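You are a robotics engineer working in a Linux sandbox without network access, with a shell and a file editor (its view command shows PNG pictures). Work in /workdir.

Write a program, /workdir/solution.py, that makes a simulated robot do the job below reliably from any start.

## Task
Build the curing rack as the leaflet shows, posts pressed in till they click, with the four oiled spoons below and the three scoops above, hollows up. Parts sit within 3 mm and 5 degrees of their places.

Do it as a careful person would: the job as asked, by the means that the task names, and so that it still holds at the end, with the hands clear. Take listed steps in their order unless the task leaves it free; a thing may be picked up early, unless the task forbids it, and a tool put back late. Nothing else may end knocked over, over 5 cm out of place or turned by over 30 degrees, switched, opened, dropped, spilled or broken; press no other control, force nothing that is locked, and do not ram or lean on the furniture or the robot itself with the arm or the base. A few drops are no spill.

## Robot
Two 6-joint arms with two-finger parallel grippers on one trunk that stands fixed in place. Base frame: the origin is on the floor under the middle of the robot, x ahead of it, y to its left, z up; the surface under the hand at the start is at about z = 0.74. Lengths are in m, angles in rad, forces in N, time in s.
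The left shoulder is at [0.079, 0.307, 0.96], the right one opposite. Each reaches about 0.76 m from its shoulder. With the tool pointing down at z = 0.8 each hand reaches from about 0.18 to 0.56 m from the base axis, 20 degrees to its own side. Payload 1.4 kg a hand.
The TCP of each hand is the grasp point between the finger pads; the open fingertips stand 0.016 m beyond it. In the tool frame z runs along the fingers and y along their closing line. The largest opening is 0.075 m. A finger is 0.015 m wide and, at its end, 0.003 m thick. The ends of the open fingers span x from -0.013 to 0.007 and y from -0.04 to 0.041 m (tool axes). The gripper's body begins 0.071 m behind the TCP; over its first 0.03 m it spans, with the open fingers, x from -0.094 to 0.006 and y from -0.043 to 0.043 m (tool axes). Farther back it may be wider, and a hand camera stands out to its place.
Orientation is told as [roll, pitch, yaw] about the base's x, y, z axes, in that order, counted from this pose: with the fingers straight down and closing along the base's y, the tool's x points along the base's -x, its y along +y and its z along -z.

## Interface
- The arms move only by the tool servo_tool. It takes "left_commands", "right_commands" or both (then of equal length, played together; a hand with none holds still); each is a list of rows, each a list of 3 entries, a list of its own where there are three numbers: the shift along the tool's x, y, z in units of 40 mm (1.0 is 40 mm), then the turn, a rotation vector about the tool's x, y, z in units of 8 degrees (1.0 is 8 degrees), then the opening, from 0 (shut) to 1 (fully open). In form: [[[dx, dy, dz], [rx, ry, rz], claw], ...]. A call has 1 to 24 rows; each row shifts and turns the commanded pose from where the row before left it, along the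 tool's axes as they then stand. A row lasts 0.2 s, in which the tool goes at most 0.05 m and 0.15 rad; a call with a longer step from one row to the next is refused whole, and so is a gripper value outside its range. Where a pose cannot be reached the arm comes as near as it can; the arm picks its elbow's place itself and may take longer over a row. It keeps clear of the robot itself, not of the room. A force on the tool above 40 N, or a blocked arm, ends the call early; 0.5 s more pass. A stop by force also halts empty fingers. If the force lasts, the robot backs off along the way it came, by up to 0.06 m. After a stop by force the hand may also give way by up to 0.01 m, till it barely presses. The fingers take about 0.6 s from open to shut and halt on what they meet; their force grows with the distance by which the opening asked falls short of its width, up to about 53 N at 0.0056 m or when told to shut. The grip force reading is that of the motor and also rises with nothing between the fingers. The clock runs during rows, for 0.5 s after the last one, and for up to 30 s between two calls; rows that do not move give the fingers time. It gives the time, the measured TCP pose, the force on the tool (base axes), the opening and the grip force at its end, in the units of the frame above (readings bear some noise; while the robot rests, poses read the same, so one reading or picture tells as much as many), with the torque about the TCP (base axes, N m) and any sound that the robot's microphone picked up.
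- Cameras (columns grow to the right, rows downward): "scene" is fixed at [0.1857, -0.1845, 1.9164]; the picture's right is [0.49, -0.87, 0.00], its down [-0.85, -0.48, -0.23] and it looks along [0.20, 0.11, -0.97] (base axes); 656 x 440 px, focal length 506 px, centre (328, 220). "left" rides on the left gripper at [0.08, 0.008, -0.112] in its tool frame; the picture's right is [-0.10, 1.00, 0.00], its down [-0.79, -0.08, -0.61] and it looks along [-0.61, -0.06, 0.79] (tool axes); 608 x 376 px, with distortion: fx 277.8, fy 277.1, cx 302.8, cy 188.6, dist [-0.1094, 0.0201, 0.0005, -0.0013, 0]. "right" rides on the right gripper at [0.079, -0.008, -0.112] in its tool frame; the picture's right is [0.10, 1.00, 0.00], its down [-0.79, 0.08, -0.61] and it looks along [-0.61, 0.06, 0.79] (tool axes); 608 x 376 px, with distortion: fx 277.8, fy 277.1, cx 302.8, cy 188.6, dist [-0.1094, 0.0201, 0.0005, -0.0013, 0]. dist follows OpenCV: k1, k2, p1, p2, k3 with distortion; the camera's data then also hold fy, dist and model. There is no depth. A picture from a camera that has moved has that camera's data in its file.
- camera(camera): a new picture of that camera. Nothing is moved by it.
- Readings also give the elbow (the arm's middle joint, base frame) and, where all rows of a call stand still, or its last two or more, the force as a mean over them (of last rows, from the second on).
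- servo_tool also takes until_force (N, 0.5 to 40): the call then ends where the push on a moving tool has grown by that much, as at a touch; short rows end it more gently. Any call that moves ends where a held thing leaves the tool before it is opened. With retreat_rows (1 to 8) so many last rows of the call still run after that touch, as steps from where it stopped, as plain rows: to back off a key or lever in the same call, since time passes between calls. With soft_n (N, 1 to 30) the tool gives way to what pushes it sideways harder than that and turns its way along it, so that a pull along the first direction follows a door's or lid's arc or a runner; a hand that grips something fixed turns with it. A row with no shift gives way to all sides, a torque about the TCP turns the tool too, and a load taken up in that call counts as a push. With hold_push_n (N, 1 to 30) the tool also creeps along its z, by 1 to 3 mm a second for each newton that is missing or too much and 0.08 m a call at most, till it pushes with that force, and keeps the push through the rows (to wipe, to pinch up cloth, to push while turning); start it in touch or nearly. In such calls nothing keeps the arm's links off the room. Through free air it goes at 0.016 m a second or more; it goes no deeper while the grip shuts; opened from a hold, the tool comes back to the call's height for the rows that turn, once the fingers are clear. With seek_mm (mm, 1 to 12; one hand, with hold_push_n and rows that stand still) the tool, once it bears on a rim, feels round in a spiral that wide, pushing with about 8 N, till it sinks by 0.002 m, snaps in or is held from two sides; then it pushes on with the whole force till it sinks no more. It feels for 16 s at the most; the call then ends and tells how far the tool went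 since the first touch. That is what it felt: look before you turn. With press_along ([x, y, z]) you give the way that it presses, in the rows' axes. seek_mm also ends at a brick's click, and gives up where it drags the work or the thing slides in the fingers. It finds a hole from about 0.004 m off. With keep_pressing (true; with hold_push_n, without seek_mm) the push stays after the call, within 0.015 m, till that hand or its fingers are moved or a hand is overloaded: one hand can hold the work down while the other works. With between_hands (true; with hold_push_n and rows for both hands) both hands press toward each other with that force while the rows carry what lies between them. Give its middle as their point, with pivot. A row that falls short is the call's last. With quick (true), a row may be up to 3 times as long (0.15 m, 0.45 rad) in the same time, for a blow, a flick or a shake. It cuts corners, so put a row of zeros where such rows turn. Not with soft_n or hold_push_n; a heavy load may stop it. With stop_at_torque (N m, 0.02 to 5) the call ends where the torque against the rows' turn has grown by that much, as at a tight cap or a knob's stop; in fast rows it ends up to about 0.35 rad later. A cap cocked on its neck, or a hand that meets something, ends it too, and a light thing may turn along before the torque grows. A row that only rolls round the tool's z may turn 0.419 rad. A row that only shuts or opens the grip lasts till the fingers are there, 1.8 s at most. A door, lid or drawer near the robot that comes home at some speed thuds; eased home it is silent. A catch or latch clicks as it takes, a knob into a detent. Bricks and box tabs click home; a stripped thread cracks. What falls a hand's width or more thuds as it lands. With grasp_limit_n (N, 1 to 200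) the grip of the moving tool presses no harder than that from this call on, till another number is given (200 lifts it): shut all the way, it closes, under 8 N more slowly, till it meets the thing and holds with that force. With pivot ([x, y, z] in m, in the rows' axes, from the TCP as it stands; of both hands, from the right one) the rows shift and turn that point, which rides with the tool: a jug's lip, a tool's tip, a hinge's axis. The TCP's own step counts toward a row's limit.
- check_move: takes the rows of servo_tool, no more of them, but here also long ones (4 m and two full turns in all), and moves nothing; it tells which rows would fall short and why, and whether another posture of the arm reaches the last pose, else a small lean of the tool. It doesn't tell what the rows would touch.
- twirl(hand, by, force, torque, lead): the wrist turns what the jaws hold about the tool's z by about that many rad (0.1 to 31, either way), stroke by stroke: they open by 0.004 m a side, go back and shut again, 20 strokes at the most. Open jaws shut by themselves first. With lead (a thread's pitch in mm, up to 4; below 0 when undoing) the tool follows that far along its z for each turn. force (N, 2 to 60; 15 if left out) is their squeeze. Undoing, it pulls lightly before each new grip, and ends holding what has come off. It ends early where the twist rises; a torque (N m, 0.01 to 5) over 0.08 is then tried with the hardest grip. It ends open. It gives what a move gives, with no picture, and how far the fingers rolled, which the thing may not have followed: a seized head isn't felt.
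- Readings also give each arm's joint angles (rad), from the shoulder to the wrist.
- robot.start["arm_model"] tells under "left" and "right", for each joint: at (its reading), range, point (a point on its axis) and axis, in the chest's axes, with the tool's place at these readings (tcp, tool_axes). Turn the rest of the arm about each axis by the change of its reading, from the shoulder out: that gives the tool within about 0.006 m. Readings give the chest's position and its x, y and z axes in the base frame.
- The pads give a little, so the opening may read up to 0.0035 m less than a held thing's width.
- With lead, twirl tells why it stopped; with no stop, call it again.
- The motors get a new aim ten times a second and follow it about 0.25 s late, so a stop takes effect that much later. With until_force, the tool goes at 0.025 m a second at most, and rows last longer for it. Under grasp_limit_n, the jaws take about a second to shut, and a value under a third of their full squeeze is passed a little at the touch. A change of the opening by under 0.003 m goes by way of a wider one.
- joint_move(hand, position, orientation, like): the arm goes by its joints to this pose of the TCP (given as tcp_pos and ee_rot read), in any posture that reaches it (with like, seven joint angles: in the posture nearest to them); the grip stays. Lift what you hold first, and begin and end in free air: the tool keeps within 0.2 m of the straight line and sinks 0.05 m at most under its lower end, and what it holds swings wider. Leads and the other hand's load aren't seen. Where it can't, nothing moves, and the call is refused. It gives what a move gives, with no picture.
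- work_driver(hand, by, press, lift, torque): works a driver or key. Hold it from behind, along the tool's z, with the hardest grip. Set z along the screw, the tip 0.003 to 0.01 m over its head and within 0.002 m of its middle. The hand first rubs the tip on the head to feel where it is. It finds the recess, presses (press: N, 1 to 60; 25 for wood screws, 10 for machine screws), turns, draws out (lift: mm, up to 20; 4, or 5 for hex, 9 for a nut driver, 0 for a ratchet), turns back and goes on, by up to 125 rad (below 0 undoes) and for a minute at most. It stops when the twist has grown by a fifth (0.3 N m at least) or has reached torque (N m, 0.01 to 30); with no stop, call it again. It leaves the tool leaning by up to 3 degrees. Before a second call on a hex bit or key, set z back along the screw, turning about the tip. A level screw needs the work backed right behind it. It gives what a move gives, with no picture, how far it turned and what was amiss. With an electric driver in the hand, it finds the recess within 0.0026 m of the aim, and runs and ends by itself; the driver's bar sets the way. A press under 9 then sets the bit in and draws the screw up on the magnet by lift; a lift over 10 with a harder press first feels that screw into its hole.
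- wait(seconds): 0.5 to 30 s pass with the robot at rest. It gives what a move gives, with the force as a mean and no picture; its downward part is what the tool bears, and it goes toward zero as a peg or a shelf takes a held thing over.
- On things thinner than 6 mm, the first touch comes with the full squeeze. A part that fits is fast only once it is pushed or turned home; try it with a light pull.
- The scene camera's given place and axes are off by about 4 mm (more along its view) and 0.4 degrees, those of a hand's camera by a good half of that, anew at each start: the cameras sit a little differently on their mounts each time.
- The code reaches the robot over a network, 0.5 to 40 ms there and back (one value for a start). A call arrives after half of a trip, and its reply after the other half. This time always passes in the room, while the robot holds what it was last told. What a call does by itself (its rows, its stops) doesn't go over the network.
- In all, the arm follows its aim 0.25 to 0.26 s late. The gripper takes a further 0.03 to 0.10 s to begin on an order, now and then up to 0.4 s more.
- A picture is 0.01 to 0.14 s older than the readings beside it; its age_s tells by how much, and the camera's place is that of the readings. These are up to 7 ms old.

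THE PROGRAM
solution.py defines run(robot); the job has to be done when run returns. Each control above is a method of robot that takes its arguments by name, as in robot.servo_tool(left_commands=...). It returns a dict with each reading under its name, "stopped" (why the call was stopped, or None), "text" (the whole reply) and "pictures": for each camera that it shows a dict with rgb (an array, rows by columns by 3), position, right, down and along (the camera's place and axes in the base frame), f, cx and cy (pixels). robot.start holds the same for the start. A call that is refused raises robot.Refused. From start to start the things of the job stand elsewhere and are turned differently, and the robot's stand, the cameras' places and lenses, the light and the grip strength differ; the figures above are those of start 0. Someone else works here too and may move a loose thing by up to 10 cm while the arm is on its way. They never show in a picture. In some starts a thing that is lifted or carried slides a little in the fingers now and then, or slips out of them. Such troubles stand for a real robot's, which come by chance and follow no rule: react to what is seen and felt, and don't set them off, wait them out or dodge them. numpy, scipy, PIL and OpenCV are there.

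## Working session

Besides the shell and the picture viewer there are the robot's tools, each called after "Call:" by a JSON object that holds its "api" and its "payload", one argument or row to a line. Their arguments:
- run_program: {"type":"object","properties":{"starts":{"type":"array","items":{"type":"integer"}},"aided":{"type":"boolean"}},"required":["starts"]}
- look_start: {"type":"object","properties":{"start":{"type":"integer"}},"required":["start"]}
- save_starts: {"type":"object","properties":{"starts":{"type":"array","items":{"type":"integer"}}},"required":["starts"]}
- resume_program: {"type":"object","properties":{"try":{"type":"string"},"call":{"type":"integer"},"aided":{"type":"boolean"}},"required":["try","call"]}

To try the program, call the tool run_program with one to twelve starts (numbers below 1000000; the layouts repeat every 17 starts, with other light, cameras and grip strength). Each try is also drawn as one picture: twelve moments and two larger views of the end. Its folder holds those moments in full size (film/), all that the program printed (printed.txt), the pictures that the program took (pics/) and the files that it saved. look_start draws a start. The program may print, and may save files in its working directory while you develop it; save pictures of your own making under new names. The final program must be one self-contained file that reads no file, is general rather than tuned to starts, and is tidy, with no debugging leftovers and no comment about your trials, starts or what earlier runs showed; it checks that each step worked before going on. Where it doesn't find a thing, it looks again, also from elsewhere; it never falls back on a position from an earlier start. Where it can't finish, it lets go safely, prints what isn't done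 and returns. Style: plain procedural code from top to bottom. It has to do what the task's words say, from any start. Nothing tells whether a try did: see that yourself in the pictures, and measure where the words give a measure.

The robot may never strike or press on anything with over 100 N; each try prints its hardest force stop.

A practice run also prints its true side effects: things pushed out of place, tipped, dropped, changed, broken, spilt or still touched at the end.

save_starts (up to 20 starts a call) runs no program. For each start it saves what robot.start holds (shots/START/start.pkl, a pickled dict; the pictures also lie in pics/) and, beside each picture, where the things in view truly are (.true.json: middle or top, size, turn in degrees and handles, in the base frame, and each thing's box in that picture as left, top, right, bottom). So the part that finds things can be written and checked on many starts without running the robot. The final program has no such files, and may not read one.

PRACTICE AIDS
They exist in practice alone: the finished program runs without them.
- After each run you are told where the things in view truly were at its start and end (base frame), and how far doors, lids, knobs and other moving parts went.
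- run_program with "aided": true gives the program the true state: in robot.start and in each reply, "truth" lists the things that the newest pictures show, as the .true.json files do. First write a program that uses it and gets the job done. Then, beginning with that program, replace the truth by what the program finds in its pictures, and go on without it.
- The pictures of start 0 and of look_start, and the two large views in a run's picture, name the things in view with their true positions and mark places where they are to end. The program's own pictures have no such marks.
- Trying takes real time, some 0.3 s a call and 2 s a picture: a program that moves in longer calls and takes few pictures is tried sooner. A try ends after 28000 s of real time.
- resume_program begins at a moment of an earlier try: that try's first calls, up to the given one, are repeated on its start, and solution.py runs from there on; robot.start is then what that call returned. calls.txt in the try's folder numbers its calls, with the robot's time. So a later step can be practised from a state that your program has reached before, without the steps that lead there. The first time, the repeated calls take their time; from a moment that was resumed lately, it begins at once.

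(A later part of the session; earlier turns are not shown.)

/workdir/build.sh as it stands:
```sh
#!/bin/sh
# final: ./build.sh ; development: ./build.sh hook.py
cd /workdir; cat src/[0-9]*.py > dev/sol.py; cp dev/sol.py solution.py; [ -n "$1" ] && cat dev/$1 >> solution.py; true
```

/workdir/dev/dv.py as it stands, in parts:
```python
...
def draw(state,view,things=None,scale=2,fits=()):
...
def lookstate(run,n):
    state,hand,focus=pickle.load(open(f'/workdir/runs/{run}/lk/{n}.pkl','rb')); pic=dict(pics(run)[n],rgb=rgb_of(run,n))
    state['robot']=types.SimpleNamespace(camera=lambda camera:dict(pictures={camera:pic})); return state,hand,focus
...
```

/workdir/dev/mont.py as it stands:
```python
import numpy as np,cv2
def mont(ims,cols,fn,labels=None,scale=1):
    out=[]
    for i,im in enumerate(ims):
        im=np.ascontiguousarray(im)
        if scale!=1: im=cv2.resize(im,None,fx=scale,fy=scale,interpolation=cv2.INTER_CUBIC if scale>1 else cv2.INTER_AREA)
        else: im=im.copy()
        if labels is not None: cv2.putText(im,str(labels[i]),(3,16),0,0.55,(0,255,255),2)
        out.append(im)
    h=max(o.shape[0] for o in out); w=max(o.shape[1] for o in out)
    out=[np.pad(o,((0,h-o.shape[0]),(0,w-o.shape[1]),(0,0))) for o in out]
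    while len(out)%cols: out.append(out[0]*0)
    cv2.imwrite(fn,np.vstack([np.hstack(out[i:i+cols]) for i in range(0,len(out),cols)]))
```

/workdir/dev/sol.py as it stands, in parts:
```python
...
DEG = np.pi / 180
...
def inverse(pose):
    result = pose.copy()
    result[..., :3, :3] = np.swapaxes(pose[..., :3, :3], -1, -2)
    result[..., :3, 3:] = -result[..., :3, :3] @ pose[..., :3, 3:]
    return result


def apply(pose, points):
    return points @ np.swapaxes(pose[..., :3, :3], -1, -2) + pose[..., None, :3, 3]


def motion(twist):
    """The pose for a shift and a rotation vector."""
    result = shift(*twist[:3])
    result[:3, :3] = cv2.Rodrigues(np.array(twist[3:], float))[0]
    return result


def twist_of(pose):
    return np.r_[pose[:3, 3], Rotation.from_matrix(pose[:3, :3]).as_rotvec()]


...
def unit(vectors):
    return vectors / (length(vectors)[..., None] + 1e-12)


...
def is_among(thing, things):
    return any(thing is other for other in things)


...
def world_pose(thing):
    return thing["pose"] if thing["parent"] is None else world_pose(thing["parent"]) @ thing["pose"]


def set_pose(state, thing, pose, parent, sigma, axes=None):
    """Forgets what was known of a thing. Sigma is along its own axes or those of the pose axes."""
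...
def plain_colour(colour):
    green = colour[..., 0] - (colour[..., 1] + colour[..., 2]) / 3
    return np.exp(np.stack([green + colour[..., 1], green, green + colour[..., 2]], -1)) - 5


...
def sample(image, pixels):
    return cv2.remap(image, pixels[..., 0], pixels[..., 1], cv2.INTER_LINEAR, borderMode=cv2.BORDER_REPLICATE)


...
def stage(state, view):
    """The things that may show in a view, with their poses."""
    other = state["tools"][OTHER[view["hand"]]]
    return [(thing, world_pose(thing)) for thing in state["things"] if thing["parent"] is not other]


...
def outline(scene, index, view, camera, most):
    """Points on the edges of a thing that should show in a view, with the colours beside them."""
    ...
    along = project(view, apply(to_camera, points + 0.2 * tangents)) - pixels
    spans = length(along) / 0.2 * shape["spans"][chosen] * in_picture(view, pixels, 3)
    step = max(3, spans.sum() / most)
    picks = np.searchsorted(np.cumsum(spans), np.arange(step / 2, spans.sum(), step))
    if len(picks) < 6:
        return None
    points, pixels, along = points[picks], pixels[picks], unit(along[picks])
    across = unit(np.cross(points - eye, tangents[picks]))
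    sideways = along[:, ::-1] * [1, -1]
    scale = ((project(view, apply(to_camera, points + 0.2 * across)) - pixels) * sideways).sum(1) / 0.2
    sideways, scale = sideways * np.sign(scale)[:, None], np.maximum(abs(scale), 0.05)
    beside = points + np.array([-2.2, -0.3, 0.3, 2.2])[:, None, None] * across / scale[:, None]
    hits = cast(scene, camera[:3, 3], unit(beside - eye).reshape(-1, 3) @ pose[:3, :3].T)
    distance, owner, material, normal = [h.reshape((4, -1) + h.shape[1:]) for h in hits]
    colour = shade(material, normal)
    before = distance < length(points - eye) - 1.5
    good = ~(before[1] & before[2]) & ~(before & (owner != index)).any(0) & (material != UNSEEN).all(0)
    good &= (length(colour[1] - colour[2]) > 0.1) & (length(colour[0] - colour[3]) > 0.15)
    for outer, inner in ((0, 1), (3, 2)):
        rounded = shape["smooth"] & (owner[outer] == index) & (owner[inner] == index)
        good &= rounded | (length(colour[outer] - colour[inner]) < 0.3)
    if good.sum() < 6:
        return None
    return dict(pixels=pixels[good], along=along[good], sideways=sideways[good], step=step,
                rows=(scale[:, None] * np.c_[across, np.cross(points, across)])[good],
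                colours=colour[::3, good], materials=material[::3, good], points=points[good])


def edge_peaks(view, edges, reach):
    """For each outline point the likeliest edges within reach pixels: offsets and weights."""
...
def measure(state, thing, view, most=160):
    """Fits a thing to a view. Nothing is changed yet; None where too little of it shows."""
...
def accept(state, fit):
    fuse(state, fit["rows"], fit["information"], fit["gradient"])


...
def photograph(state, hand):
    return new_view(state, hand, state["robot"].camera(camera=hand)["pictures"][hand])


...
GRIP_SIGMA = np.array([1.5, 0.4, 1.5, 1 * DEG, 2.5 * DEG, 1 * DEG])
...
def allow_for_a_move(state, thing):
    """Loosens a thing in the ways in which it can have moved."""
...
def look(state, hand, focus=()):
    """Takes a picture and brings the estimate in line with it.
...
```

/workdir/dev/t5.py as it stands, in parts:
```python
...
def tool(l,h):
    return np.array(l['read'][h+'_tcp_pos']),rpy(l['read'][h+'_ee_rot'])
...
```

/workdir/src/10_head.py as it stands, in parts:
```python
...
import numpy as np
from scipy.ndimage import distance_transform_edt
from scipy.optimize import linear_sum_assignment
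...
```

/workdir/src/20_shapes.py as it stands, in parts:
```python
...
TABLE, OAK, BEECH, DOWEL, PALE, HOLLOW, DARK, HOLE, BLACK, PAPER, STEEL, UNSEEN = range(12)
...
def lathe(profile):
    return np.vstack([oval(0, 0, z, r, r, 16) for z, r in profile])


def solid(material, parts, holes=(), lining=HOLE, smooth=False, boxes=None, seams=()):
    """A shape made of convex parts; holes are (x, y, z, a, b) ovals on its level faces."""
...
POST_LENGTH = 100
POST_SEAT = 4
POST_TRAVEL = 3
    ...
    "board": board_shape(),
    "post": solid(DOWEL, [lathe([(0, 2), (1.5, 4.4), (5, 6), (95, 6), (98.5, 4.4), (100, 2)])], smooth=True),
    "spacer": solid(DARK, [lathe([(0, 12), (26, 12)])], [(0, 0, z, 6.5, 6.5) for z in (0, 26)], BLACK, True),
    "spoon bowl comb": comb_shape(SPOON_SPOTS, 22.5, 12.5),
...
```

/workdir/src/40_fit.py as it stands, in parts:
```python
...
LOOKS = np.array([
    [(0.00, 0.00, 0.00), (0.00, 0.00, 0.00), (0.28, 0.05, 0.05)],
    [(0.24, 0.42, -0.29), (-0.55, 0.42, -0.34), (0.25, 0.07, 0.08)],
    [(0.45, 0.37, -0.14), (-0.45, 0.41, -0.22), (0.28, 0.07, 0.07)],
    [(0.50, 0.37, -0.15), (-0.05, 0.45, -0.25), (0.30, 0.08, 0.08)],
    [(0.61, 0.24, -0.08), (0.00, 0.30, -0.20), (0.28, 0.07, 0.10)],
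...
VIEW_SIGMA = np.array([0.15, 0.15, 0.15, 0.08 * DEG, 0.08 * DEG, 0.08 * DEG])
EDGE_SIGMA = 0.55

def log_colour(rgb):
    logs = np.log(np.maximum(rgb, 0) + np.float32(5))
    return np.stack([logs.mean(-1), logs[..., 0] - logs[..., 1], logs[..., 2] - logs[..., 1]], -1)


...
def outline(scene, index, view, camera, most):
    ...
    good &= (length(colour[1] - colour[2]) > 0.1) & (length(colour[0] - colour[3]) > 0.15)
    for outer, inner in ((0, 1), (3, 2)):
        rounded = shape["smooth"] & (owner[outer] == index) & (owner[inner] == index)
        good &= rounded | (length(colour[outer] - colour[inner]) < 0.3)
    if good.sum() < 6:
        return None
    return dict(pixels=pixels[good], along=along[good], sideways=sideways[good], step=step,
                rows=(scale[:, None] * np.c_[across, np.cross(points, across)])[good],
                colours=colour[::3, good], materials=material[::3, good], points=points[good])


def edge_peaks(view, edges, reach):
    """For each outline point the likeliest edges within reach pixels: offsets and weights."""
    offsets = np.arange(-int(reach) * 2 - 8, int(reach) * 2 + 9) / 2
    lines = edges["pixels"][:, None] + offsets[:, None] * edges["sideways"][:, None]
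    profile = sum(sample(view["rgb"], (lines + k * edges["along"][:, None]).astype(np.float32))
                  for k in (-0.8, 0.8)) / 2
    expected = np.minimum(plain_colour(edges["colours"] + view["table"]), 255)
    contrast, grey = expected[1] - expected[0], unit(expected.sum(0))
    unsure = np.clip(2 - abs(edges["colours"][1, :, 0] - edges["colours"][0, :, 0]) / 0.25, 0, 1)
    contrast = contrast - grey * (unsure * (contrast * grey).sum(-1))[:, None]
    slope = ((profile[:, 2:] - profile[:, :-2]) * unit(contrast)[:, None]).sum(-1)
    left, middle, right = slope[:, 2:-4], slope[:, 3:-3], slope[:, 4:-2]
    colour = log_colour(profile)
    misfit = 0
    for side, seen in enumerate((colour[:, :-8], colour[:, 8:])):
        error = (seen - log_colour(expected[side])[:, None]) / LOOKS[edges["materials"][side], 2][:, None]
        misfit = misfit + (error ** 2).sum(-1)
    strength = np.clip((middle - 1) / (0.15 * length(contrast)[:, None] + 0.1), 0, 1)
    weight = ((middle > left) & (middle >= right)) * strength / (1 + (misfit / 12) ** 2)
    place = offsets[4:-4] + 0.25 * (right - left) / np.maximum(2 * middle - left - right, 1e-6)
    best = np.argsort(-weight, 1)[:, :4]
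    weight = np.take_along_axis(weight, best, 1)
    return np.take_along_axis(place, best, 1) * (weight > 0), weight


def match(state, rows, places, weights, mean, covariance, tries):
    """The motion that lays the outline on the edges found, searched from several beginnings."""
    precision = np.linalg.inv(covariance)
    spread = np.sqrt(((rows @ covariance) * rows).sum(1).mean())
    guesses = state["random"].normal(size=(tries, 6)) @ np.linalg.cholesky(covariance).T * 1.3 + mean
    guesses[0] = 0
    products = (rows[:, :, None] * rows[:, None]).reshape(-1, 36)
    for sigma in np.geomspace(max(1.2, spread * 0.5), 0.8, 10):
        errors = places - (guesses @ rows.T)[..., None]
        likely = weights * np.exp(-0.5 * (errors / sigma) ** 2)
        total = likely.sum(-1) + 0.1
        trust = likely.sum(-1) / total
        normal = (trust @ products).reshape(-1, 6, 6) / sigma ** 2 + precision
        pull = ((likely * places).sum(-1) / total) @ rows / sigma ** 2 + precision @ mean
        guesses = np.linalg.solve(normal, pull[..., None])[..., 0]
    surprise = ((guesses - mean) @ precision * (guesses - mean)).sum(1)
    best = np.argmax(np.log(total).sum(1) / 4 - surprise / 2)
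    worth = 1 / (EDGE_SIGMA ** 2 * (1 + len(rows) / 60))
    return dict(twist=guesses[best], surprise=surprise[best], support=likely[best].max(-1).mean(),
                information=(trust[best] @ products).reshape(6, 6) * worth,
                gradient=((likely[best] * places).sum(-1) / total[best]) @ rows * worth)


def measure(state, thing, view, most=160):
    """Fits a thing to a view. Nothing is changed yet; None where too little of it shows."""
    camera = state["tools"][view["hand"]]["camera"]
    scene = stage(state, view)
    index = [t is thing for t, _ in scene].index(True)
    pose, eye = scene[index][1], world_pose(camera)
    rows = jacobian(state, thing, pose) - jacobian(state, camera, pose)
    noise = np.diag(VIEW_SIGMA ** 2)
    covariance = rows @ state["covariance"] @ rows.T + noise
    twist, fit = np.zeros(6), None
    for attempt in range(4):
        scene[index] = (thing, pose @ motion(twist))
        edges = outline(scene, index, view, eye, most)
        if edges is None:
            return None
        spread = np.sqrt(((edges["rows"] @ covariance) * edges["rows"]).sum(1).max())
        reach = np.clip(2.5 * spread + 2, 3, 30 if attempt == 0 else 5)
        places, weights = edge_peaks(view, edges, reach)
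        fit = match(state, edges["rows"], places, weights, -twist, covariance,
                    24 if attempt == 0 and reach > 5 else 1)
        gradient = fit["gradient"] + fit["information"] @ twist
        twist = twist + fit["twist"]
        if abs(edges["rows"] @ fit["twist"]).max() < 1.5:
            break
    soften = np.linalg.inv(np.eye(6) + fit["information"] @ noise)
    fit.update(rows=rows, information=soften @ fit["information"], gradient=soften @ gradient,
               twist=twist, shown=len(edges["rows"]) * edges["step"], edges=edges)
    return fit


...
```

View /workdir/v/a.png

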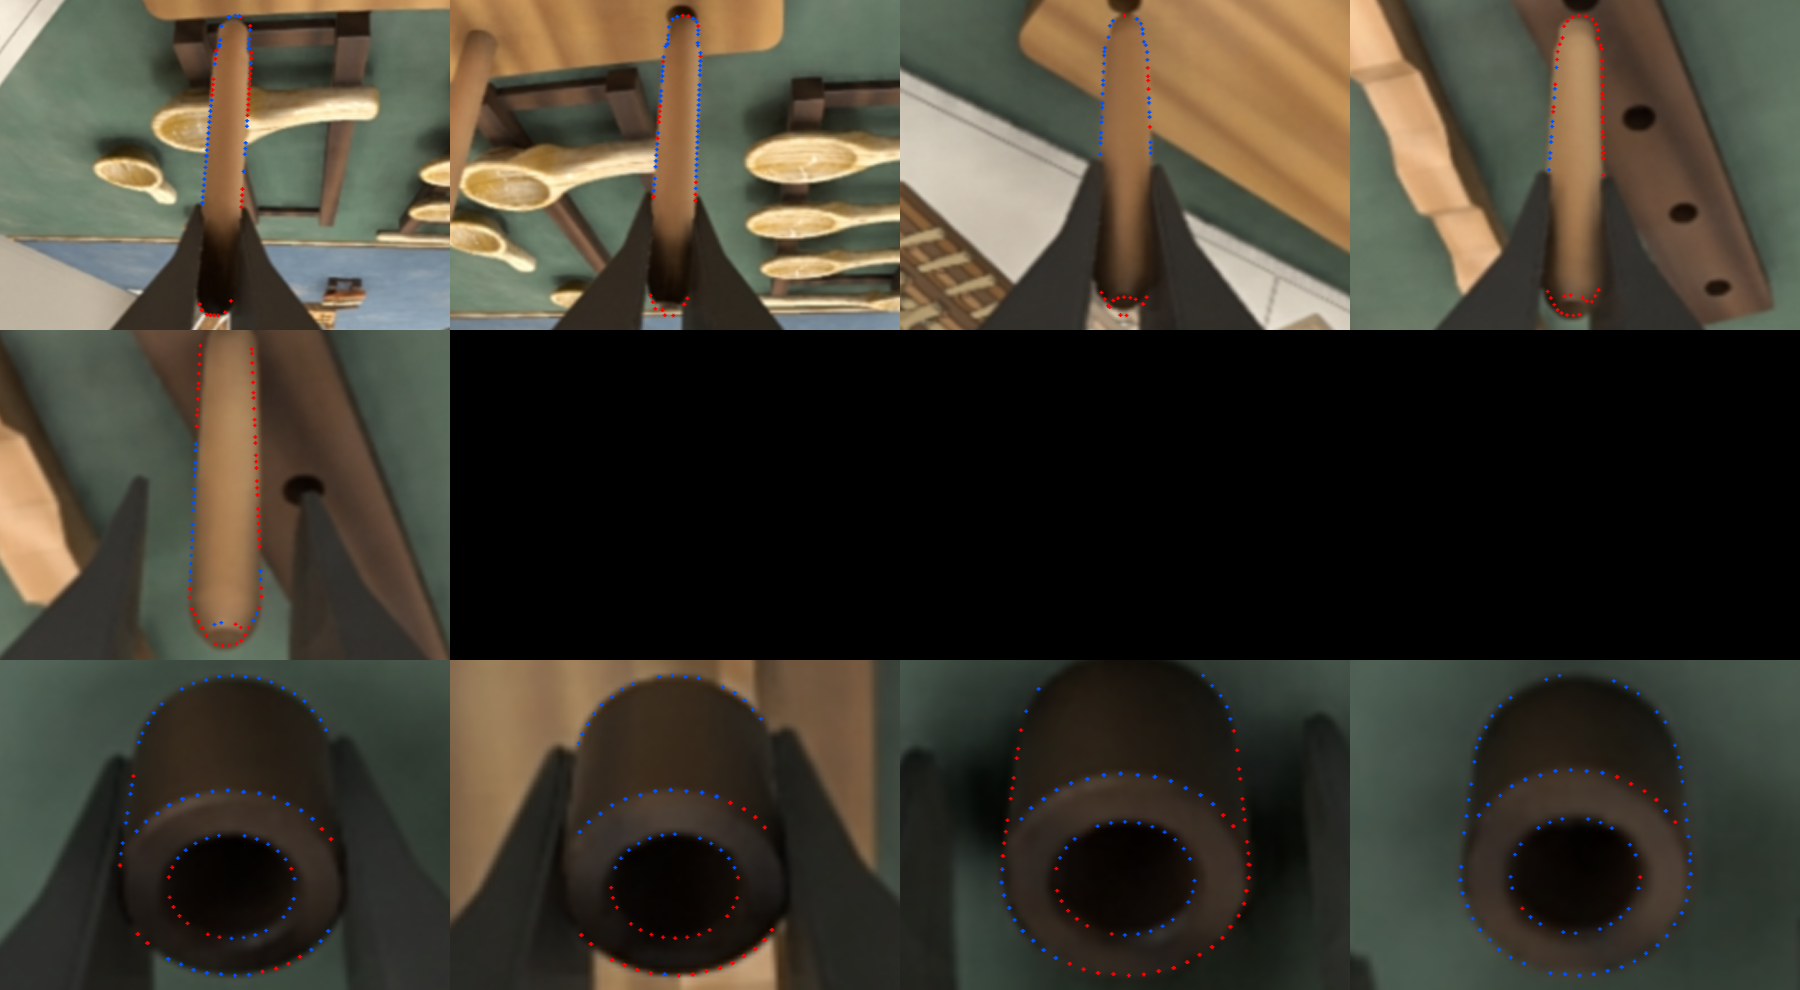

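```bash
cd /workdir; python3 - <<'E'
import re
p='src/20_shapes.py'; s=open(p).read()
s=s.replace('''solid(DOWEL, [lathe([(0, 2), (1.5, 4.4), (5, 6), (95, 6), (98.5, 4.4), (100, 2)])], smooth=True),''','''solid(DOWEL, [lathe([(0, 3.7), (1.3, 5), (13, 5)]), lathe([(13, 6), (93, 6), (100, 3)])], smooth=True),''')
s=s.replace("[(0, 0, z, 6.5, 6.5) for z in (0, 26)]","[(0, 0, z, 6.7, 6.7) for z in (0, 26)]").replace("POST_SEAT = 4","POST_SEAT = 5")
open(p,'w').write(s)
E
./build.sh hook.py; cd dev; cat > t.py <<'E'
from dv import *
run='008_start1'
for n in (153,157,124,484,492):
    state,hand,focus=lookstate(run,n); th=focus[0]
    v=look(state,hand,focus); cam=world_pose(state['tools'][hand]['camera']); sc=stage(state,v); i=[t is th for t,_ in sc].index(True)
    e=outline(sc,i,v,cam,14); pl,w=edge_peaks(v,e,3); print(n,'table',plain_colour(v['table']))
    for k in range(0,len(pl),2):
        off=np.arange(-4,5); prof=sample(v['rgb'],(e['pixels'][k]+off[:,None]*e['sideways'][k])[None].astype('f4'))[0]
        print(e['materials'][:,k],'exp',plain_colour(e['colours'][:,k]+v['table']).round().astype(int).tolist(),'pl',pl[k,:2],'w',w[k,:2],' '.join('%d,%d,%d'%tuple(p) for p in prof))
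E
python3 t.py
```

```text
153 table [111.03 123.85 106.91]
[0 3] exp [[111, 124, 107], [158, 110, 73]] pl [ 0.36 -0.  ] w [0.92 0.  ] 77,91,75 77,91,75 79,91,75 83,90,73 89,86,67 98,83,60 112,87,59 123,92,61 132,97,64
[6 3] exp [[110, 89, 75], [158, 110, 73]] pl [ 2.32 -0.66] w [0.22 0.2 ] 77,58,43 77,58,43 77,58,43 77,57,41 85,62,43 106,79,55 127,95,65 136,101,67 142,104,69
[3 6] exp [[157, 110, 73], [110, 89, 75]] pl [-0. -0.] w [0. 0.] 161,124,86 153,118,83 143,110,78 129,99,71 112,86,61 92,68,48 84,61,44 83,61,44 84,61,45
[3 6] exp [[157, 110, 73], [110, 89, 75]] pl [ 3.33 -0.15] w [0.18 0.04] 148,113,81 144,110,78 139,106,74 132,100,70 121,93,66 102,77,56 73,53,38 56,40,29 54,39,30
157 table [107.19 120.51 103.71]
[3 6] exp [[152, 107, 70], [106, 86, 73]] pl [ 1.53 -1.58] w [0.14 0.11] 149,115,79 141,109,75 130,100,70 116,90,64 99,77,56 83,63,48 76,58,46 73,56,45 71,55,44
[0 3] exp [[107, 121, 104], [152, 107, 70]] pl [-0.86  0.35] w [0.87 0.59] 76,86,73 75,83,70 76,80,65 90,84,65 125,106,78 149,119,83 158,121,82 162,123,81 166,126,83
[3 6] exp [[152, 107, 70], [106, 86, 73]] pl [ 1.8 -0. ] w [0.03 0.  ] 174,137,96 170,133,94 164,129,91 150,117,84 119,91,63 98,72,50 92,67,48 93,68,49 94,69,50
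[3 3] exp [[211, 158, 113], [244, 187, 138]] pl [-1.13  3.64] w [0.17 0.01] 119,92,68 115,89,67 113,87,66 111,87,67 106,84,65 89,69,52 64,46,31 58,41,27 59,43,29
124 table [ 97.08 113.24  95.89]
[3 1] exp [[139, 102, 66], [184, 139, 87]] pl [ 4.23 -0.37] w [0.99 0.98] 151,106,66 152,107,68 152,108,70 153,110,72 154,112,75 155,114,77 153,113,76 152,113,75 154,114,76
[1 3] exp [[184, 139, 87], [139, 102, 66]] pl [ 0.42 -0.  ] w [1. 0.] 170,127,79 171,127,79 172,128,80 170,126,80 161,119,75 147,106,65 144,102,64 147,105,67 151,107,69
[3 1] exp [[139, 102, 66], [184, 139, 87]] pl [-0.01 -0.  ] w [1. 0.] 165,117,72 165,117,72 166,118,73 169,122,76 176,130,81 182,138,87 183,141,88 183,140,88 182,139,87
[ 3 10] exp [[221, 176, 128], [50, 48, 42]] pl [ 0.72 -4.66] w [0.21 0.  ] 46,33,21 48,36,24 62,50,39 79,68,58 77,68,58 61,54,45 52,46,37 49,44,37 49,44,37
484 table [ 96.67 113.72  96.59]
[6 6] exp [[96, 81, 68], [41, 34, 24]] pl [ 0.67 -4.86] w [0.68 0.03] 63,46,33 63,46,32 66,48,34 69,50,37 64,46,34 50,36,25 41,30,20 38,29,19 37,29,20
[6 0] exp [[96, 81, 68], [97, 114, 97]] pl [-0.33 -0.  ] w [0.01 0.  ] 31,25,20 28,22,18 24,19,15 20,17,12 18,18,13 19,20,15 19,21,15 18,21,15 18,21,16
[0 6] exp [[97, 114, 97], [96, 81, 68]] pl [-0.03 -0.  ] w [0.13 0.  ] 36,42,33 36,41,32 36,41,32 38,39,32 41,38,31 40,33,27 39,30,24 39,30,24 41,31,25
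[6 0] exp [[96, 81, 68], [97, 114, 97]] pl [ 0.27 -0.  ] w [0.24 0.  ] 38,30,26 37,29,24 39,30,24 40,32,26 41,37,29 42,44,35 42,46,37 41,47,38 41,47,38
[0 6] exp [[97, 114, 97], [96, 81, 68]] pl [0.11 0.  ] w [0.07 0.  ] 33,38,30 33,38,30 33,37,29 34,35,28 32,30,23 31,26,20 33,26,20 35,28,22 36,28,22
[6 8] exp [[96, 81, 68], [30, 21, 15]] pl [ 0.56 -0.  ] w [0.33 0.  ] 32,25,21 33,26,21 33,26,22 31,25,20 26,20,15 20,13,9 15,8,5 13,7,4 13,7,4
492 table [ 87.49 100.52  86.53]
[6 6] exp [[37, 30, 22], [87, 72, 61]] pl [ 0.04 -0.  ] w [0.51 0.  ] 27,20,14 28,20,14 28,21,14 31,22,15 36,25,19 41,30,23 42,31,24 40,29,23 39,30,23
[2 6] exp [[186, 145, 108], [38, 30, 22]] pl [ 1.35 -2.69] w [0.14 0.05] 89,64,40 84,60,37 80,57,35 78,55,34 76,55,36 69,50,34 59,43,30 53,40,30 51,39,29
[6 6] exp [[87, 72, 61], [38, 30, 22]] pl [0.09 0.  ] w [0.43 0.  ] 40,30,23 40,30,23 40,29,22 38,27,20 30,21,15 22,15,9 18,12,7 18,12,8 17,13,8
[1 6] exp [[166, 123, 78], [87, 72, 61]] pl [-0.39 -0.  ] w [0.16 0.  ] 157,113,69 158,114,71 154,114,74 127,94,62 68,46,26 33,21,10 25,18,13 25,20,16 25,20,16
[6 8] exp [[87, 72, 61], [27, 18, 13]] pl [-4.7   0.52] w [0.98 0.49] 43,33,26 40,30,23 41,30,24 40,31,25 32,24,20 13,8,6 5,2,1 4,1,1 4,2,2
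```

```bash
cd /workdir/dev; cat tfind.py; cat > bench.py <<'E'
from dv import *
import sys
run='008_start1'
G={'post':[[46,50,52],[79,83,85,89,91],[119,122,124,128,130],[157,160,162]],'comb':[[189,192,194],[212,215,217]],'spacer':[[442,445,447],[464,467,469],[489,492,494],[512,515,517,521,523]]}
def held(verbose=True):
  for kind,groups in G.items():
    S=[];D=[]
    for ns in groups:
        ref=None; out=[]
        for n in ns:
            state,hand,focus=lookstate(run,n); th=focus[0]; tool=state['tools'][hand]
            if ref is None: ref=th['pose']
            v=photograph(state,hand)
            for t in state['things']:
                if t['kind']=='board':
                    f=measure(state,t,v)
                    if f and f['support']>.5: accept(state,f)
            set_pose(state,th,tool['pose']@ref,tool,GRIP_SIGMA,tool['pose']); allow_for_a_move(state,th)
            f=measure(state,th,v); P=ref@motion(f['twist']); pt={'post':[0,0,0],'spacer':[0,0,0],'comb':[122,0,0]}[kind]
            d=apply(P,np.array([pt]))[0]-apply(ref,np.array([pt]))[0]; r=twist_of(P@inverse(ref))[3:]/DEG
            S.append(f['support']); out.append(np.r_[d,r])
            if verbose: print(kind,n,'sup %.2f shown %d'%(f['support'],f['shown']),np.round(d,1),np.round(r,1))
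        D+=list(np.array(out)-np.mean(out,0))
    print(kind,'mean support %.2f'%np.mean(S),'scatter',np.std(D,0))
def lying():
    S={}
    for n in [39,42,71,74,111,114,150,153,182,185,204,207,229,232,239,242,249,252,435,438,457,460,481,484,504,507,68,108,179,201,224,454,476]:
        state,hand,focus=lookstate(run,n); v=look(state,hand,focus)
        for t in state['things']:
            if t['slot'] is not None:
                f=measure(state,t,v)
                if f and f['shown']>100: S.setdefault(t['kind'].split()[-1]+('*' if is_among(t,focus) else '')+('B' if t['parent'] is state['board'] else ''),[]).append(f['support'])
    print('  '.join(f'{k} {np.mean(s):.2f}/{np.min(s):.2f}({len(s)})' for k,s in sorted(S.items())))
if __name__=='__main__': held(len(sys.argv)>1); lying()
E
time python3 bench.py v
```

```text
from dv import *
import collections
for run in sys.argv[1:]:
    state,V=survey_views(run); t0=time.time(); take_stock(state,V)
    if state['board'] is None: print(run,'NO BOARD'); continue
    t1=time.time(); map_obstacles(state,V); n=collections.Counter(t['kind'] for t in state['things'])
    print(run,f'{t1-t0:.0f}+{time.time()-t1:.0f}s',n['leaflet'],''.join(h[0] for h in state['hands']),missing(state),[(t['kind'],round(float(t['first']),2)) for t in state['things'] if t.get('first',1)<.52],compare(state,truth_of(run)),flush=True)
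    cv2.imwrite(f'../v/top_{run}.png',topdown(state,V)); state['robot']=None
    pickle.dump((state,[dict(v,rgb=None,labels=None) for v in V]),open(f'st_{run}.pkl','wb'))
post 46 sup 0.42 shown 111 [-1.4 -0.8 -0.8] [ 0.7 -0.4 -0.5]
post 50 sup 0.44 shown 237 [-0.7  0.4 -4.4] [-0.4 -0.8  0.3]
post 52 sup 0.37 shown 252 [-0.7  0.4 -2.6] [-0.6 -0.6  0. ]
post 79 sup 0.42 shown 180 [-3.6 -0.   8.3] [ 0.5 -3.8  0.3]
post 83 sup 0.58 shown 231 [ 0.3  0.4 -2.4] [-0.2  1.   0.2]
post 85 sup 0.48 shown 258 [-0.   0.2 -1.5] [0.1 0.9 0. ]
post 89 sup 0.64 shown 237 [ 1.4  0.  -6.4] [0.3 3.9 0.5]
post 91 sup 0.55 shown 243 [-0.1  0.1 -1.2] [0.3 1.1 0.1]
post 119 sup 0.46 shown 171 [-2.2  0.3 -0.4] [-0.4  0.8 -0.4]
post 122 sup 0.47 shown 168 [ 1.6  0.1 -2.4] [-0.3  2.6 -0.1]
post 124 sup 0.23 shown 165 [ 4.4  0.4 -3. ] [-0.7  6.4 -0.1]
post 128 sup 0.56 shown 168 [ 0.3 -0.2  0.2] [ 0.3  3.4 -0.2]
post 130 sup 0.26 shown 165 [ 1.2  0.2 -1.7] [-0.2  2.1  0.1]
post 157 sup 0.25 shown 171 [ 1.7  1.2 -5.4] [-1.4 -1.8 -0.5]
post 160 sup 0.46 shown 162 [-0.9  0.3  1.1] [-0.5 -2.7 -0.1]
post 162 sup 0.38 shown 177 [ 2.3 -0.1 -7.4] [-0.2  0.3 -0.4]
post mean support 0.44 scatter [1.63 0.38 3.26 0.39 1.81 0.19]
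comb 189 sup 0.56 shown 658 [ 0.2 -1.2  0.2] [ 0.5 -0.6 -0.8]
comb 192 sup 0.74 shown 713 [ 0.3 -1.   0.3] [ 0.4 -0.2 -0.8]
comb 194 sup 0.78 shown 670 [ 0.2 -0.9  0.5] [ 0.1 -0.2 -0.6]
comb 212 sup 0.57 shown 834 [-0.2 -0.2  1.1] [ 0.3 -0.4 -0.1]
comb 215 sup 0.68 shown 1066 [ 0.2 -0.4  3.8] [ 0.4 -0.7 -0.2]
comb 217 sup 0.71 shown 1028 [ 0.3 -0.3  3.9] [ 0.3 -0.7 -0.1]
comb mean support 0.68 scatter [0.15 0.12 0.92 0.14 0.16 0.08]
spacer 442 sup 0.61 shown 234 [-1.  -0.2  1.4] [ 0.1 -1.3 -0.2]
spacer 445 sup 0.48 shown 231 [-1.  -0.2  1.4] [-0.  -1.2 -0.1]
spacer 447 sup 0.50 shown 231 [-1.1 -0.2  1.6] [-0.1 -1.  -0.2]
spacer 464 sup 0.65 shown 255 [-0.9  0.   1.6] [-0.4 -1.2  0.9]
spacer 467 sup 0.48 shown 255 [-1.1  0.   2.1] [-0.8 -0.7  0.5]
spacer 469 sup 0.45 shown 255 [-1.1  0.   2. ] [-0.7 -0.8  0.6]
spacer 489 sup 0.43 shown 180 [-2.6  0.1  2.5] [ 0.  -1.3  0.2]
spacer 492 sup 0.41 shown 204 [-2.   0.3  1.3] [-0.6 -1.8  0.1]
spacer 494 sup 0.39 shown 204 [-2.   0.2  1.4] [-0.5 -1.7  0.1]
spacer 512 sup 0.62 shown 222 [-2.   0.3  1.6] [-0.3 -1.2 -0.2]
spacer 515 sup 0.45 shown 222 [-2.   0.3  1.6] [-0.4 -1.3 -0.1]
spacer 517 sup 0.48 shown 222 [-1.9  0.3  1.6] [-0.4 -1.2 -0.1]
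spacer 521 sup 0.45 shown 222 [-1.9  0.2  1.5] [-0.2 -1.3  0.1]
spacer 523 sup 0.46 shown 222 [-1.9  0.2  1.6] [-0.2 -1.2 -0.1]
spacer mean support 0.49 scatter [0.13 0.04 0.27 0.15 0.14 0.12]
board 0.85/0.74(19)  comb 0.83/0.34(41)  comb* 0.46/0.35(4)  comb*B 0.44/0.41(2)  combB 0.64/0.05(17)  holder 0.86/0.80(9)  leaflet 0.58/0.31(21)  post 0.60/0.43(7)  post* 0.40/0.24(7)  post*B 0.44/0.34(3)  postB 0.58/0.01(13)  rest 0.66/0.25(26)  scoop 0.52/0.41(13)  spacer 0.81/0.62(21)  spacer* 0.52/0.31(8)  spacer*B 0.53/0.52(2)  spacerB 0.61/0.55(3)  spoon 0.60/0.37(30)  spoon* 0.58/0.48(6)
real	0m25.393s
user	0m25.025s
sys	0m0.304s
```

```bash
cd /workdir; cp src/40_fit.py dev/40_old.txt; python3 - <<'E'
p='src/40_fit.py'; s=open(p).read()
a=s.index('def edge_peaks'); b=s.index('def match')
s=s[:a]+'''def edge_peaks(view, edges, reach):
    """For each outline point the likeliest edges within reach pixels: offsets and weights.

    Shadows darken both sides of an edge, so a change of hue counts for more than one of brightness.
    """
    offsets = np.arange(-int(reach) * 2 - 8, int(reach) * 2 + 9) / 2
    lines = edges["pixels"][:, None] + offsets[:, None] * edges["sideways"][:, None]
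    profile = sum(sample(view["rgb"], (lines + k * edges["along"][:, None]).astype(np.float32))
                  for k in (-1.2, 0, 1.2)) / 3
    change, grey = profile[:, 2:] - profile[:, :-2], unit(profile[:, 1:-1] + 3)
    slope = np.sqrt((change ** 2).sum(-1) - 0.92 * (change * grey).sum(-1) ** 2 + 1e-3)
    left, middle, right = slope[:, 2:-4], slope[:, 3:-3], slope[:, 4:-2]
    seen = np.stack([profile[:, :-8], profile[:, 8:]])
    expected = np.minimum(plain_colour(edges["colours"] + view["table"]), 255)[:, :, None]
    light = (seen.sum(-1, keepdims=True) + 6) / (expected.sum(-1, keepdims=True) + 6)
    hues = (log_colour(seen) - log_colour(expected * light))[..., 1:] / LOOKS[edges["materials"], 2, None, 1:]
    common, apart = np.log(light[0] * light[1])[..., 0] / 2, np.log(light[0] / light[1])[..., 0]
    misfit = ((hues[0] + hues[1]) ** 2 / 4 + (hues[0] - hues[1]) ** 2 / 2).sum(-1)
    misfit += (common / np.where(common < 0, 0.7, 0.35)) ** 2 + (apart / 0.42) ** 2
    strength = np.clip((middle - 0.8) / (0.6 + 0.012 * profile[:, 4:-4].mean(-1)), 0, 1)
    weight = ((middle > left) & (middle >= right)) * strength / (1 + (misfit / 10) ** 2)
    place = offsets[4:-4] + 0.25 * (right - left) / np.maximum(2 * middle - left - right, 1e-6)
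    best = np.argsort(-weight, 1)[:, :4]
    weight = np.take_along_axis(weight, best, 1)
    return np.take_along_axis(place, best, 1) * (weight > 0), weight


'''+s[b:]
open(p,'w').write(s)
E
./build.sh hook.py; cd dev; python3 bench.py v
```

```text
post 46 sup 0.63 shown 123 [-1.8  0.3  1.1] [-0.2 -2.7  0.4]
post 50 sup 0.57 shown 234 [ 0.  -0.  -0.1] [ 0.   1.  -0.2]
post 52 sup 0.59 shown 243 [-0.7 -0.2 -4. ] [0.4 1.4 0.2]
post 79 sup 0.61 shown 228 [-0.6  0.7 -1.4] [-0.6 -2.6  0.4]
post 83 sup 0.62 shown 273 [ 0.5  0.4 -3.9] [-0.4 -0.5  0.1]
post 85 sup 0.66 shown 246 [-0.   0.4 -2. ] [-0.7 -3.2 -0.1]
post 89 sup 0.69 shown 237 [ 0.   0.4 -1.6] [-0.7 -2.9 -0.1]
post 91 sup 0.66 shown 243 [-0.2  0.3 -1.6] [-0.7 -3.2 -0.1]
post 119 sup 0.68 shown 180 [ 0.6  0.1 -0.9] [-0.2  0.3  0.2]
post 122 sup 0.68 shown 165 [ 0.5 -0.2  0.7] [ 0.2  3.1 -0.1]
post 124 sup 0.61 shown 147 [ 0.6 -0.3  0.2] [0.3 5.1 0. ]
post 128 sup 0.64 shown 165 [ 0.2 -0.3  0.2] [ 0.3  3.4 -0.1]
post 130 sup 0.62 shown 159 [-1.3  0.1 -1.3] [-0.4  2.5 -0.4]
post 157 sup 0.61 shown 171 [-0.2 -0.  -1.7] [-0.3 -0.6 -0.5]
post 160 sup 0.65 shown 153 [-4.3  0.2  0.3] [-0.3 -2.2 -0.5]
post 162 sup 0.61 shown 159 [-3.9  0.   0.1] [-0.1 -2.1 -0. ]
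post mean support 0.63 scatter [0.97 0.16 1.22 0.22 1.36 0.21]
comb 189 sup 0.67 shown 691 [ 0.3 -1.2 -0. ] [ 0.4 -0.3 -0.7]
comb 192 sup 0.75 shown 638 [ 0.2 -0.8  0.6] [-0.1 -0.4 -0.5]
comb 194 sup 0.81 shown 638 [ 0.2 -0.8  0.6] [ 0.  -0.3 -0.5]
comb 212 sup 0.72 shown 834 [-0.  -0.3  0.1] [ 0.4  0.  -0.1]
comb 215 sup 0.79 shown 914 [ 0.4 -0.3  3.2] [ 0.4 -0.6 -0.1]
comb 217 sup 0.74 shown 635 [ 0.2 -0.   4.2] [ 0.4 -0.8 -0. ]
comb mean support 0.75 scatter [0.11 0.16 1.25 0.15 0.25 0.09]
spacer 442 sup 0.70 shown 234 [-1.2 -0.2  1.6] [ 0.1 -1.4 -0.4]
spacer 445 sup 0.57 shown 231 [-1.7 -0.3  2.8] [-0.3 -0.5  0.4]
spacer 447 sup 0.58 shown 231 [-1.6 -0.3  2.6] [-0.3 -0.6 -0.1]
spacer 464 sup 0.76 shown 258 [-0.9 -0.1  1.5] [-0.1 -1.3 -0. ]
spacer 467 sup 0.59 shown 243 [-0.9 -0.1  1.9] [-0.7 -0.5 -0. ]
spacer 469 sup 0.56 shown 255 [-1.  -0.1  2. ] [-0.5 -0.6 -0.4]
spacer 489 sup 0.69 shown 174 [-2.3  0.3  2.2] [-0.5 -1.3 -0.1]
spacer 492 sup 0.58 shown 204 [-2.   0.1  1.4] [-0.3 -1.6  0.2]
spacer 494 sup 0.58 shown 204 [-2.   0.1  1.4] [-0.4 -1.6  0. ]
spacer 512 sup 0.75 shown 222 [-2.3  0.3  2.1] [-0.2 -1.4 -0.2]
spacer 515 sup 0.57 shown 222 [-2.1  0.2  1.8] [-0.2 -1.3  0.1]
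spacer 517 sup 0.62 shown 222 [-2.1  0.3  1.8] [-0.2 -1.2 -0. ]
spacer 521 sup 0.58 shown 219 [-2.   0.2  1.7] [-0.1 -1.2  0.1]
spacer 523 sup 0.59 shown 222 [-2.1  0.2  1.8] [-0.  -1.1  0.1]
spacer mean support 0.62 scatter [0.14 0.05 0.32 0.15 0.25 0.19]
board 0.86/0.71(19)  comb 0.90/0.81(40)  comb* 0.63/0.57(4)  comb*B 0.50/0.46(2)  combB 0.77/0.23(17)  holder 0.91/0.80(9)  leaflet 0.68/0.38(21)  post 0.74/0.65(7)  post* 0.76/0.68(7)  post*B 0.72/0.61(3)  postB 0.64/0.02(13)  rest 0.73/0.44(26)  scoop 0.62/0.52(12)  spacer 0.78/0.65(21)  spacer* 0.71/0.58(8)  spacer*B 0.71/0.61(2)  spacerB 0.68/0.64(3)  spoon 0.65/0.40(30)  spoon* 0.69/0.58(6)
```

```bash
cd /workdir; python3 - <<'E'
p='src/40_fit.py'; s=open(p).read()
s=s.replace('''                colours=colour[::3, good], materials=material[::3, good], points=points[good])''','''                outward=((owner[0] == index) * 1.0 - (owner[3] == index))[good],
                colours=colour[::3, good], materials=material[::3, good], points=points[good])''')
a=s.index('def match'); b=s.index('def measure')
s=s[:a]+'''def match(state, edges, places, weights, mean, covariance, tries):
    """The motion that lays the outline on the edges found, searched from several beginnings.

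    A seventh number takes up how much fatter or thinner than life the thing shows.
    """
    rows, mean = np.c_[edges["rows"], edges["outward"]], np.r_[mean, 0]
    covariance = block_diag(covariance, SWELL_SIGMA ** 2)
    precision = np.linalg.inv(covariance)
    spread = np.sqrt(((rows @ covariance) * rows).sum(1).mean())
    guesses = state["random"].normal(size=(tries, 7)) @ np.linalg.cholesky(covariance).T * 1.3 + mean
    guesses[0] = 0
    products = (rows[:, :, None] * rows[:, None]).reshape(-1, 49)
    worth = 1 / (1 + len(rows) / 40)
    for sigma in np.geomspace(max(1.2, spread * 0.5), 0.8, 10):
        errors = places - (guesses @ rows.T)[..., None]
        likely = weights * np.exp(-0.5 * (errors / sigma) ** 2)
        total = likely.sum(-1) + 0.1
        information = ((likely.sum(-1) / total) @ products).reshape(-1, 7, 7) * worth / sigma ** 2
        gradient = ((likely * places).sum(-1) / total) @ rows * worth / sigma ** 2
        guesses = np.linalg.solve(information + precision, (gradient + precision @ mean)[..., None])[..., 0]
    surprise = ((guesses - mean) @ precision * (guesses - mean)).sum(1)
    best = np.argmax(np.log(total).sum(1) / 4 - surprise / 2)
    information, gradient = information[best], gradient[best]
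    share = information[:6, 6] / (information[6, 6] + precision[6, 6])
    return dict(twist=guesses[best, :6], surprise=surprise[best], support=likely[best].max(-1).mean(),
                information=information[:6, :6] - np.outer(share, information[6, :6]),
                gradient=gradient[:6] - share * gradient[6])


'''+s[b:]
s=s.replace('fit = match(state, edges["rows"], places','fit = match(state, edges, places').replace("EDGE_SIGMA = 0.55","SWELL_SIGMA = 0.5")
open(p,'w').write(s)
p='src/10_head.py'; s=open(p).read()
s=s.replace("from scipy.ndimage","from scipy.linalg import block_diag\nfrom scipy.ndimage")
open(p,'w').write(s)
E
./build.sh hook.py; cd dev; python3 bench.py v; sed -i "s/,''.join(h\[0\] for h in state\['hands'\])//; s/\[(t\['kind'\],round(float(t\['first'\]),2)) for t in state\['things'\] if t.get('first',1)<.52\],//" tfind.py
```

```text
post 46 sup 0.63 shown 120 [-1.8  0.2  1.4] [-0.2 -1.6  0.1]
post 50 sup 0.57 shown 240 [ 0.1 -0.  -0.5] [ 0.   0.4 -0.1]
post 52 sup 0.60 shown 249 [-1.3  0.1 -1. ] [-0.  -0.6  0. ]
post 79 sup 0.65 shown 204 [-1.   0.8 -0.2] [-0.6 -1.8  0.3]
post 83 sup 0.67 shown 237 [ 0.   0.5 -2.6] [-0.3  0.6  0.1]
post 85 sup 0.65 shown 246 [-0.5  0.5 -0.1] [-0.4 -1.2  0.2]
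post 89 sup 0.69 shown 237 [-0.3  0.4  0.1] [-0.4 -1.2  0.1]
post 91 sup 0.67 shown 243 [-0.7  0.4  0.2] [-0.4 -1.4  0.1]
post 119 sup 0.68 shown 180 [0.1 0.2 0.1] [-0.2  0.6  0.2]
post 122 sup 0.67 shown 165 [ 1.2 -0.3 -1.5] [ 0.2  2.2 -0.2]
post 124 sup 0.62 shown 153 [ 2.  -0.7 -2.5] [ 0.4  4.  -0.1]
post 128 sup 0.66 shown 174 [ 1.2 -0.5 -1.7] [ 0.3  2.9 -0.1]
post 130 sup 0.53 shown 168 [-1.7 -0.  -1.8] [-0.2  3.3 -0.2]
post 157 sup 0.61 shown 171 [-0.8  0.1 -0.1] [-0.2 -0.2 -0.1]
post 160 sup 0.62 shown 162 [-4.6  0.3  0.6] [-0.4 -2.2 -0.1]
post 162 sup 0.60 shown 159 [-3.9 -0.  -0. ] [-0.  -2.2 -0. ]
post mean support 0.63 scatter [1.09 0.21 0.89 0.16 0.97 0.1 ]
comb 189 sup 0.69 shown 682 [ 0.3 -1.3 -0.5] [ 0.5 -0.5 -0.8]
comb 192 sup 0.78 shown 641 [ 0.3 -0.8 -0.1] [-0.2 -0.5 -0.4]
comb 194 sup 0.82 shown 641 [ 0.2 -0.9 -0.1] [ 0.  -0.4 -0.5]
comb 212 sup 0.71 shown 834 [-0.  -0.3  0.2] [ 0.3 -0.  -0.1]
comb 215 sup 0.79 shown 1093 [ 0.4 -0.3  2.9] [ 0.4 -0.5 -0.1]
comb 217 sup 0.78 shown 864 [ 0.3 -0.2  3.3] [ 0.2 -0.6 -0.1]
comb mean support 0.76 scatter [0.13 0.15 1.01 0.21 0.18 0.1 ]
spacer 442 sup 0.70 shown 234 [-1.5 -0.2  2.1] [ 0.  -1.5 -0.2]
spacer 445 sup 0.57 shown 231 [-1.4 -0.2  2.5] [-0.3 -0.5  0.1]
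spacer 447 sup 0.59 shown 231 [-1.6 -0.3  2.7] [-0.2 -0.6  0. ]
spacer 464 sup 0.76 shown 252 [-1.  -0.1  1.7] [-0.1 -1.4 -0. ]
spacer 467 sup 0.59 shown 246 [-1.1 -0.1  2.1] [-0.5 -0.7 -0.1]
spacer 469 sup 0.57 shown 255 [-1.  -0.1  1.7] [-0.1 -1.1 -0.3]
spacer 489 sup 0.69 shown 180 [-2.4  0.3  2.1] [-0.5 -1.5 -0. ]
spacer 492 sup 0.58 shown 204 [-2.   0.1  1.4] [-0.3 -1.7  0.1]
spacer 494 sup 0.57 shown 204 [-2.1  0.1  1.5] [-0.3 -1.6 -0. ]
spacer 512 sup 0.76 shown 219 [-2.6  0.2  2.4] [-0.2 -1.4  0. ]
spacer 515 sup 0.57 shown 222 [-2.2  0.2  1.9] [-0.2 -1.3  0.1]
spacer 517 sup 0.62 shown 222 [-2.2  0.3  1.9] [-0.2 -1.3  0.1]
spacer 521 sup 0.58 shown 222 [-2.3  0.2  2. ] [-0.  -1.2  0.2]
spacer 523 sup 0.60 shown 222 [-2.4  0.2  2.2] [-0.1 -1.2  0.1]
spacer mean support 0.62 scatter [0.12 0.06 0.22 0.13 0.25 0.09]
board 0.90/0.82(19)  comb 0.91/0.84(40)  comb* 0.61/0.50(4)  comb*B 0.57/0.56(2)  combB 0.77/0.22(17)  holder 0.91/0.80(9)  leaflet 0.67/0.38(21)  post 0.75/0.67(7)  post* 0.76/0.68(7)  post*B 0.71/0.59(3)  postB 0.64/0.02(13)  rest 0.76/0.55(26)  scoop 0.63/0.45(12)  spacer 0.78/0.67(21)  spacer* 0.69/0.57(8)  spacer*B 0.68/0.65(2)  spacerB 0.67/0.65(3)  spoon 0.65/0.38(30)  spoon* 0.71/0.61(6)
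```

```bash
cd /workdir/dev; cat > t.py <<'E'
from dv import *
run='008_start1'; ims=[]; L=[]
for n,box in ((124,(304,150,110,150)),(130,(304,150,110,150)),(160,(304,150,110,150)),(162,(304,150,110,150)),(185,(304,150,220,300)),(212,(304,150,220,300)),(215,(304,150,220,300)),(217,(304,150,220,300))):
    state,hand,focus=lookstate(run,n); th=focus[0]; tool=state['tools'][hand]; v=photograph(state,hand)
    f=measure(state,state['board'],v)
    if f and f['support']>.5: accept(state,f)
    allow_for_a_move(state,th); f=measure(state,th,v); accept(state,f); x,y,w,h=box; s=440//w
    ims.append(draw(state,v,scale=s)[max(0,y-h//2)*s:(y+h//2)*s,(x-w//2)*s:(x+w//2)*s]); L.append(n)
mont(ims,4,'../v/a.png',L)
E
python3 t.py
```

```text
(no output)
```

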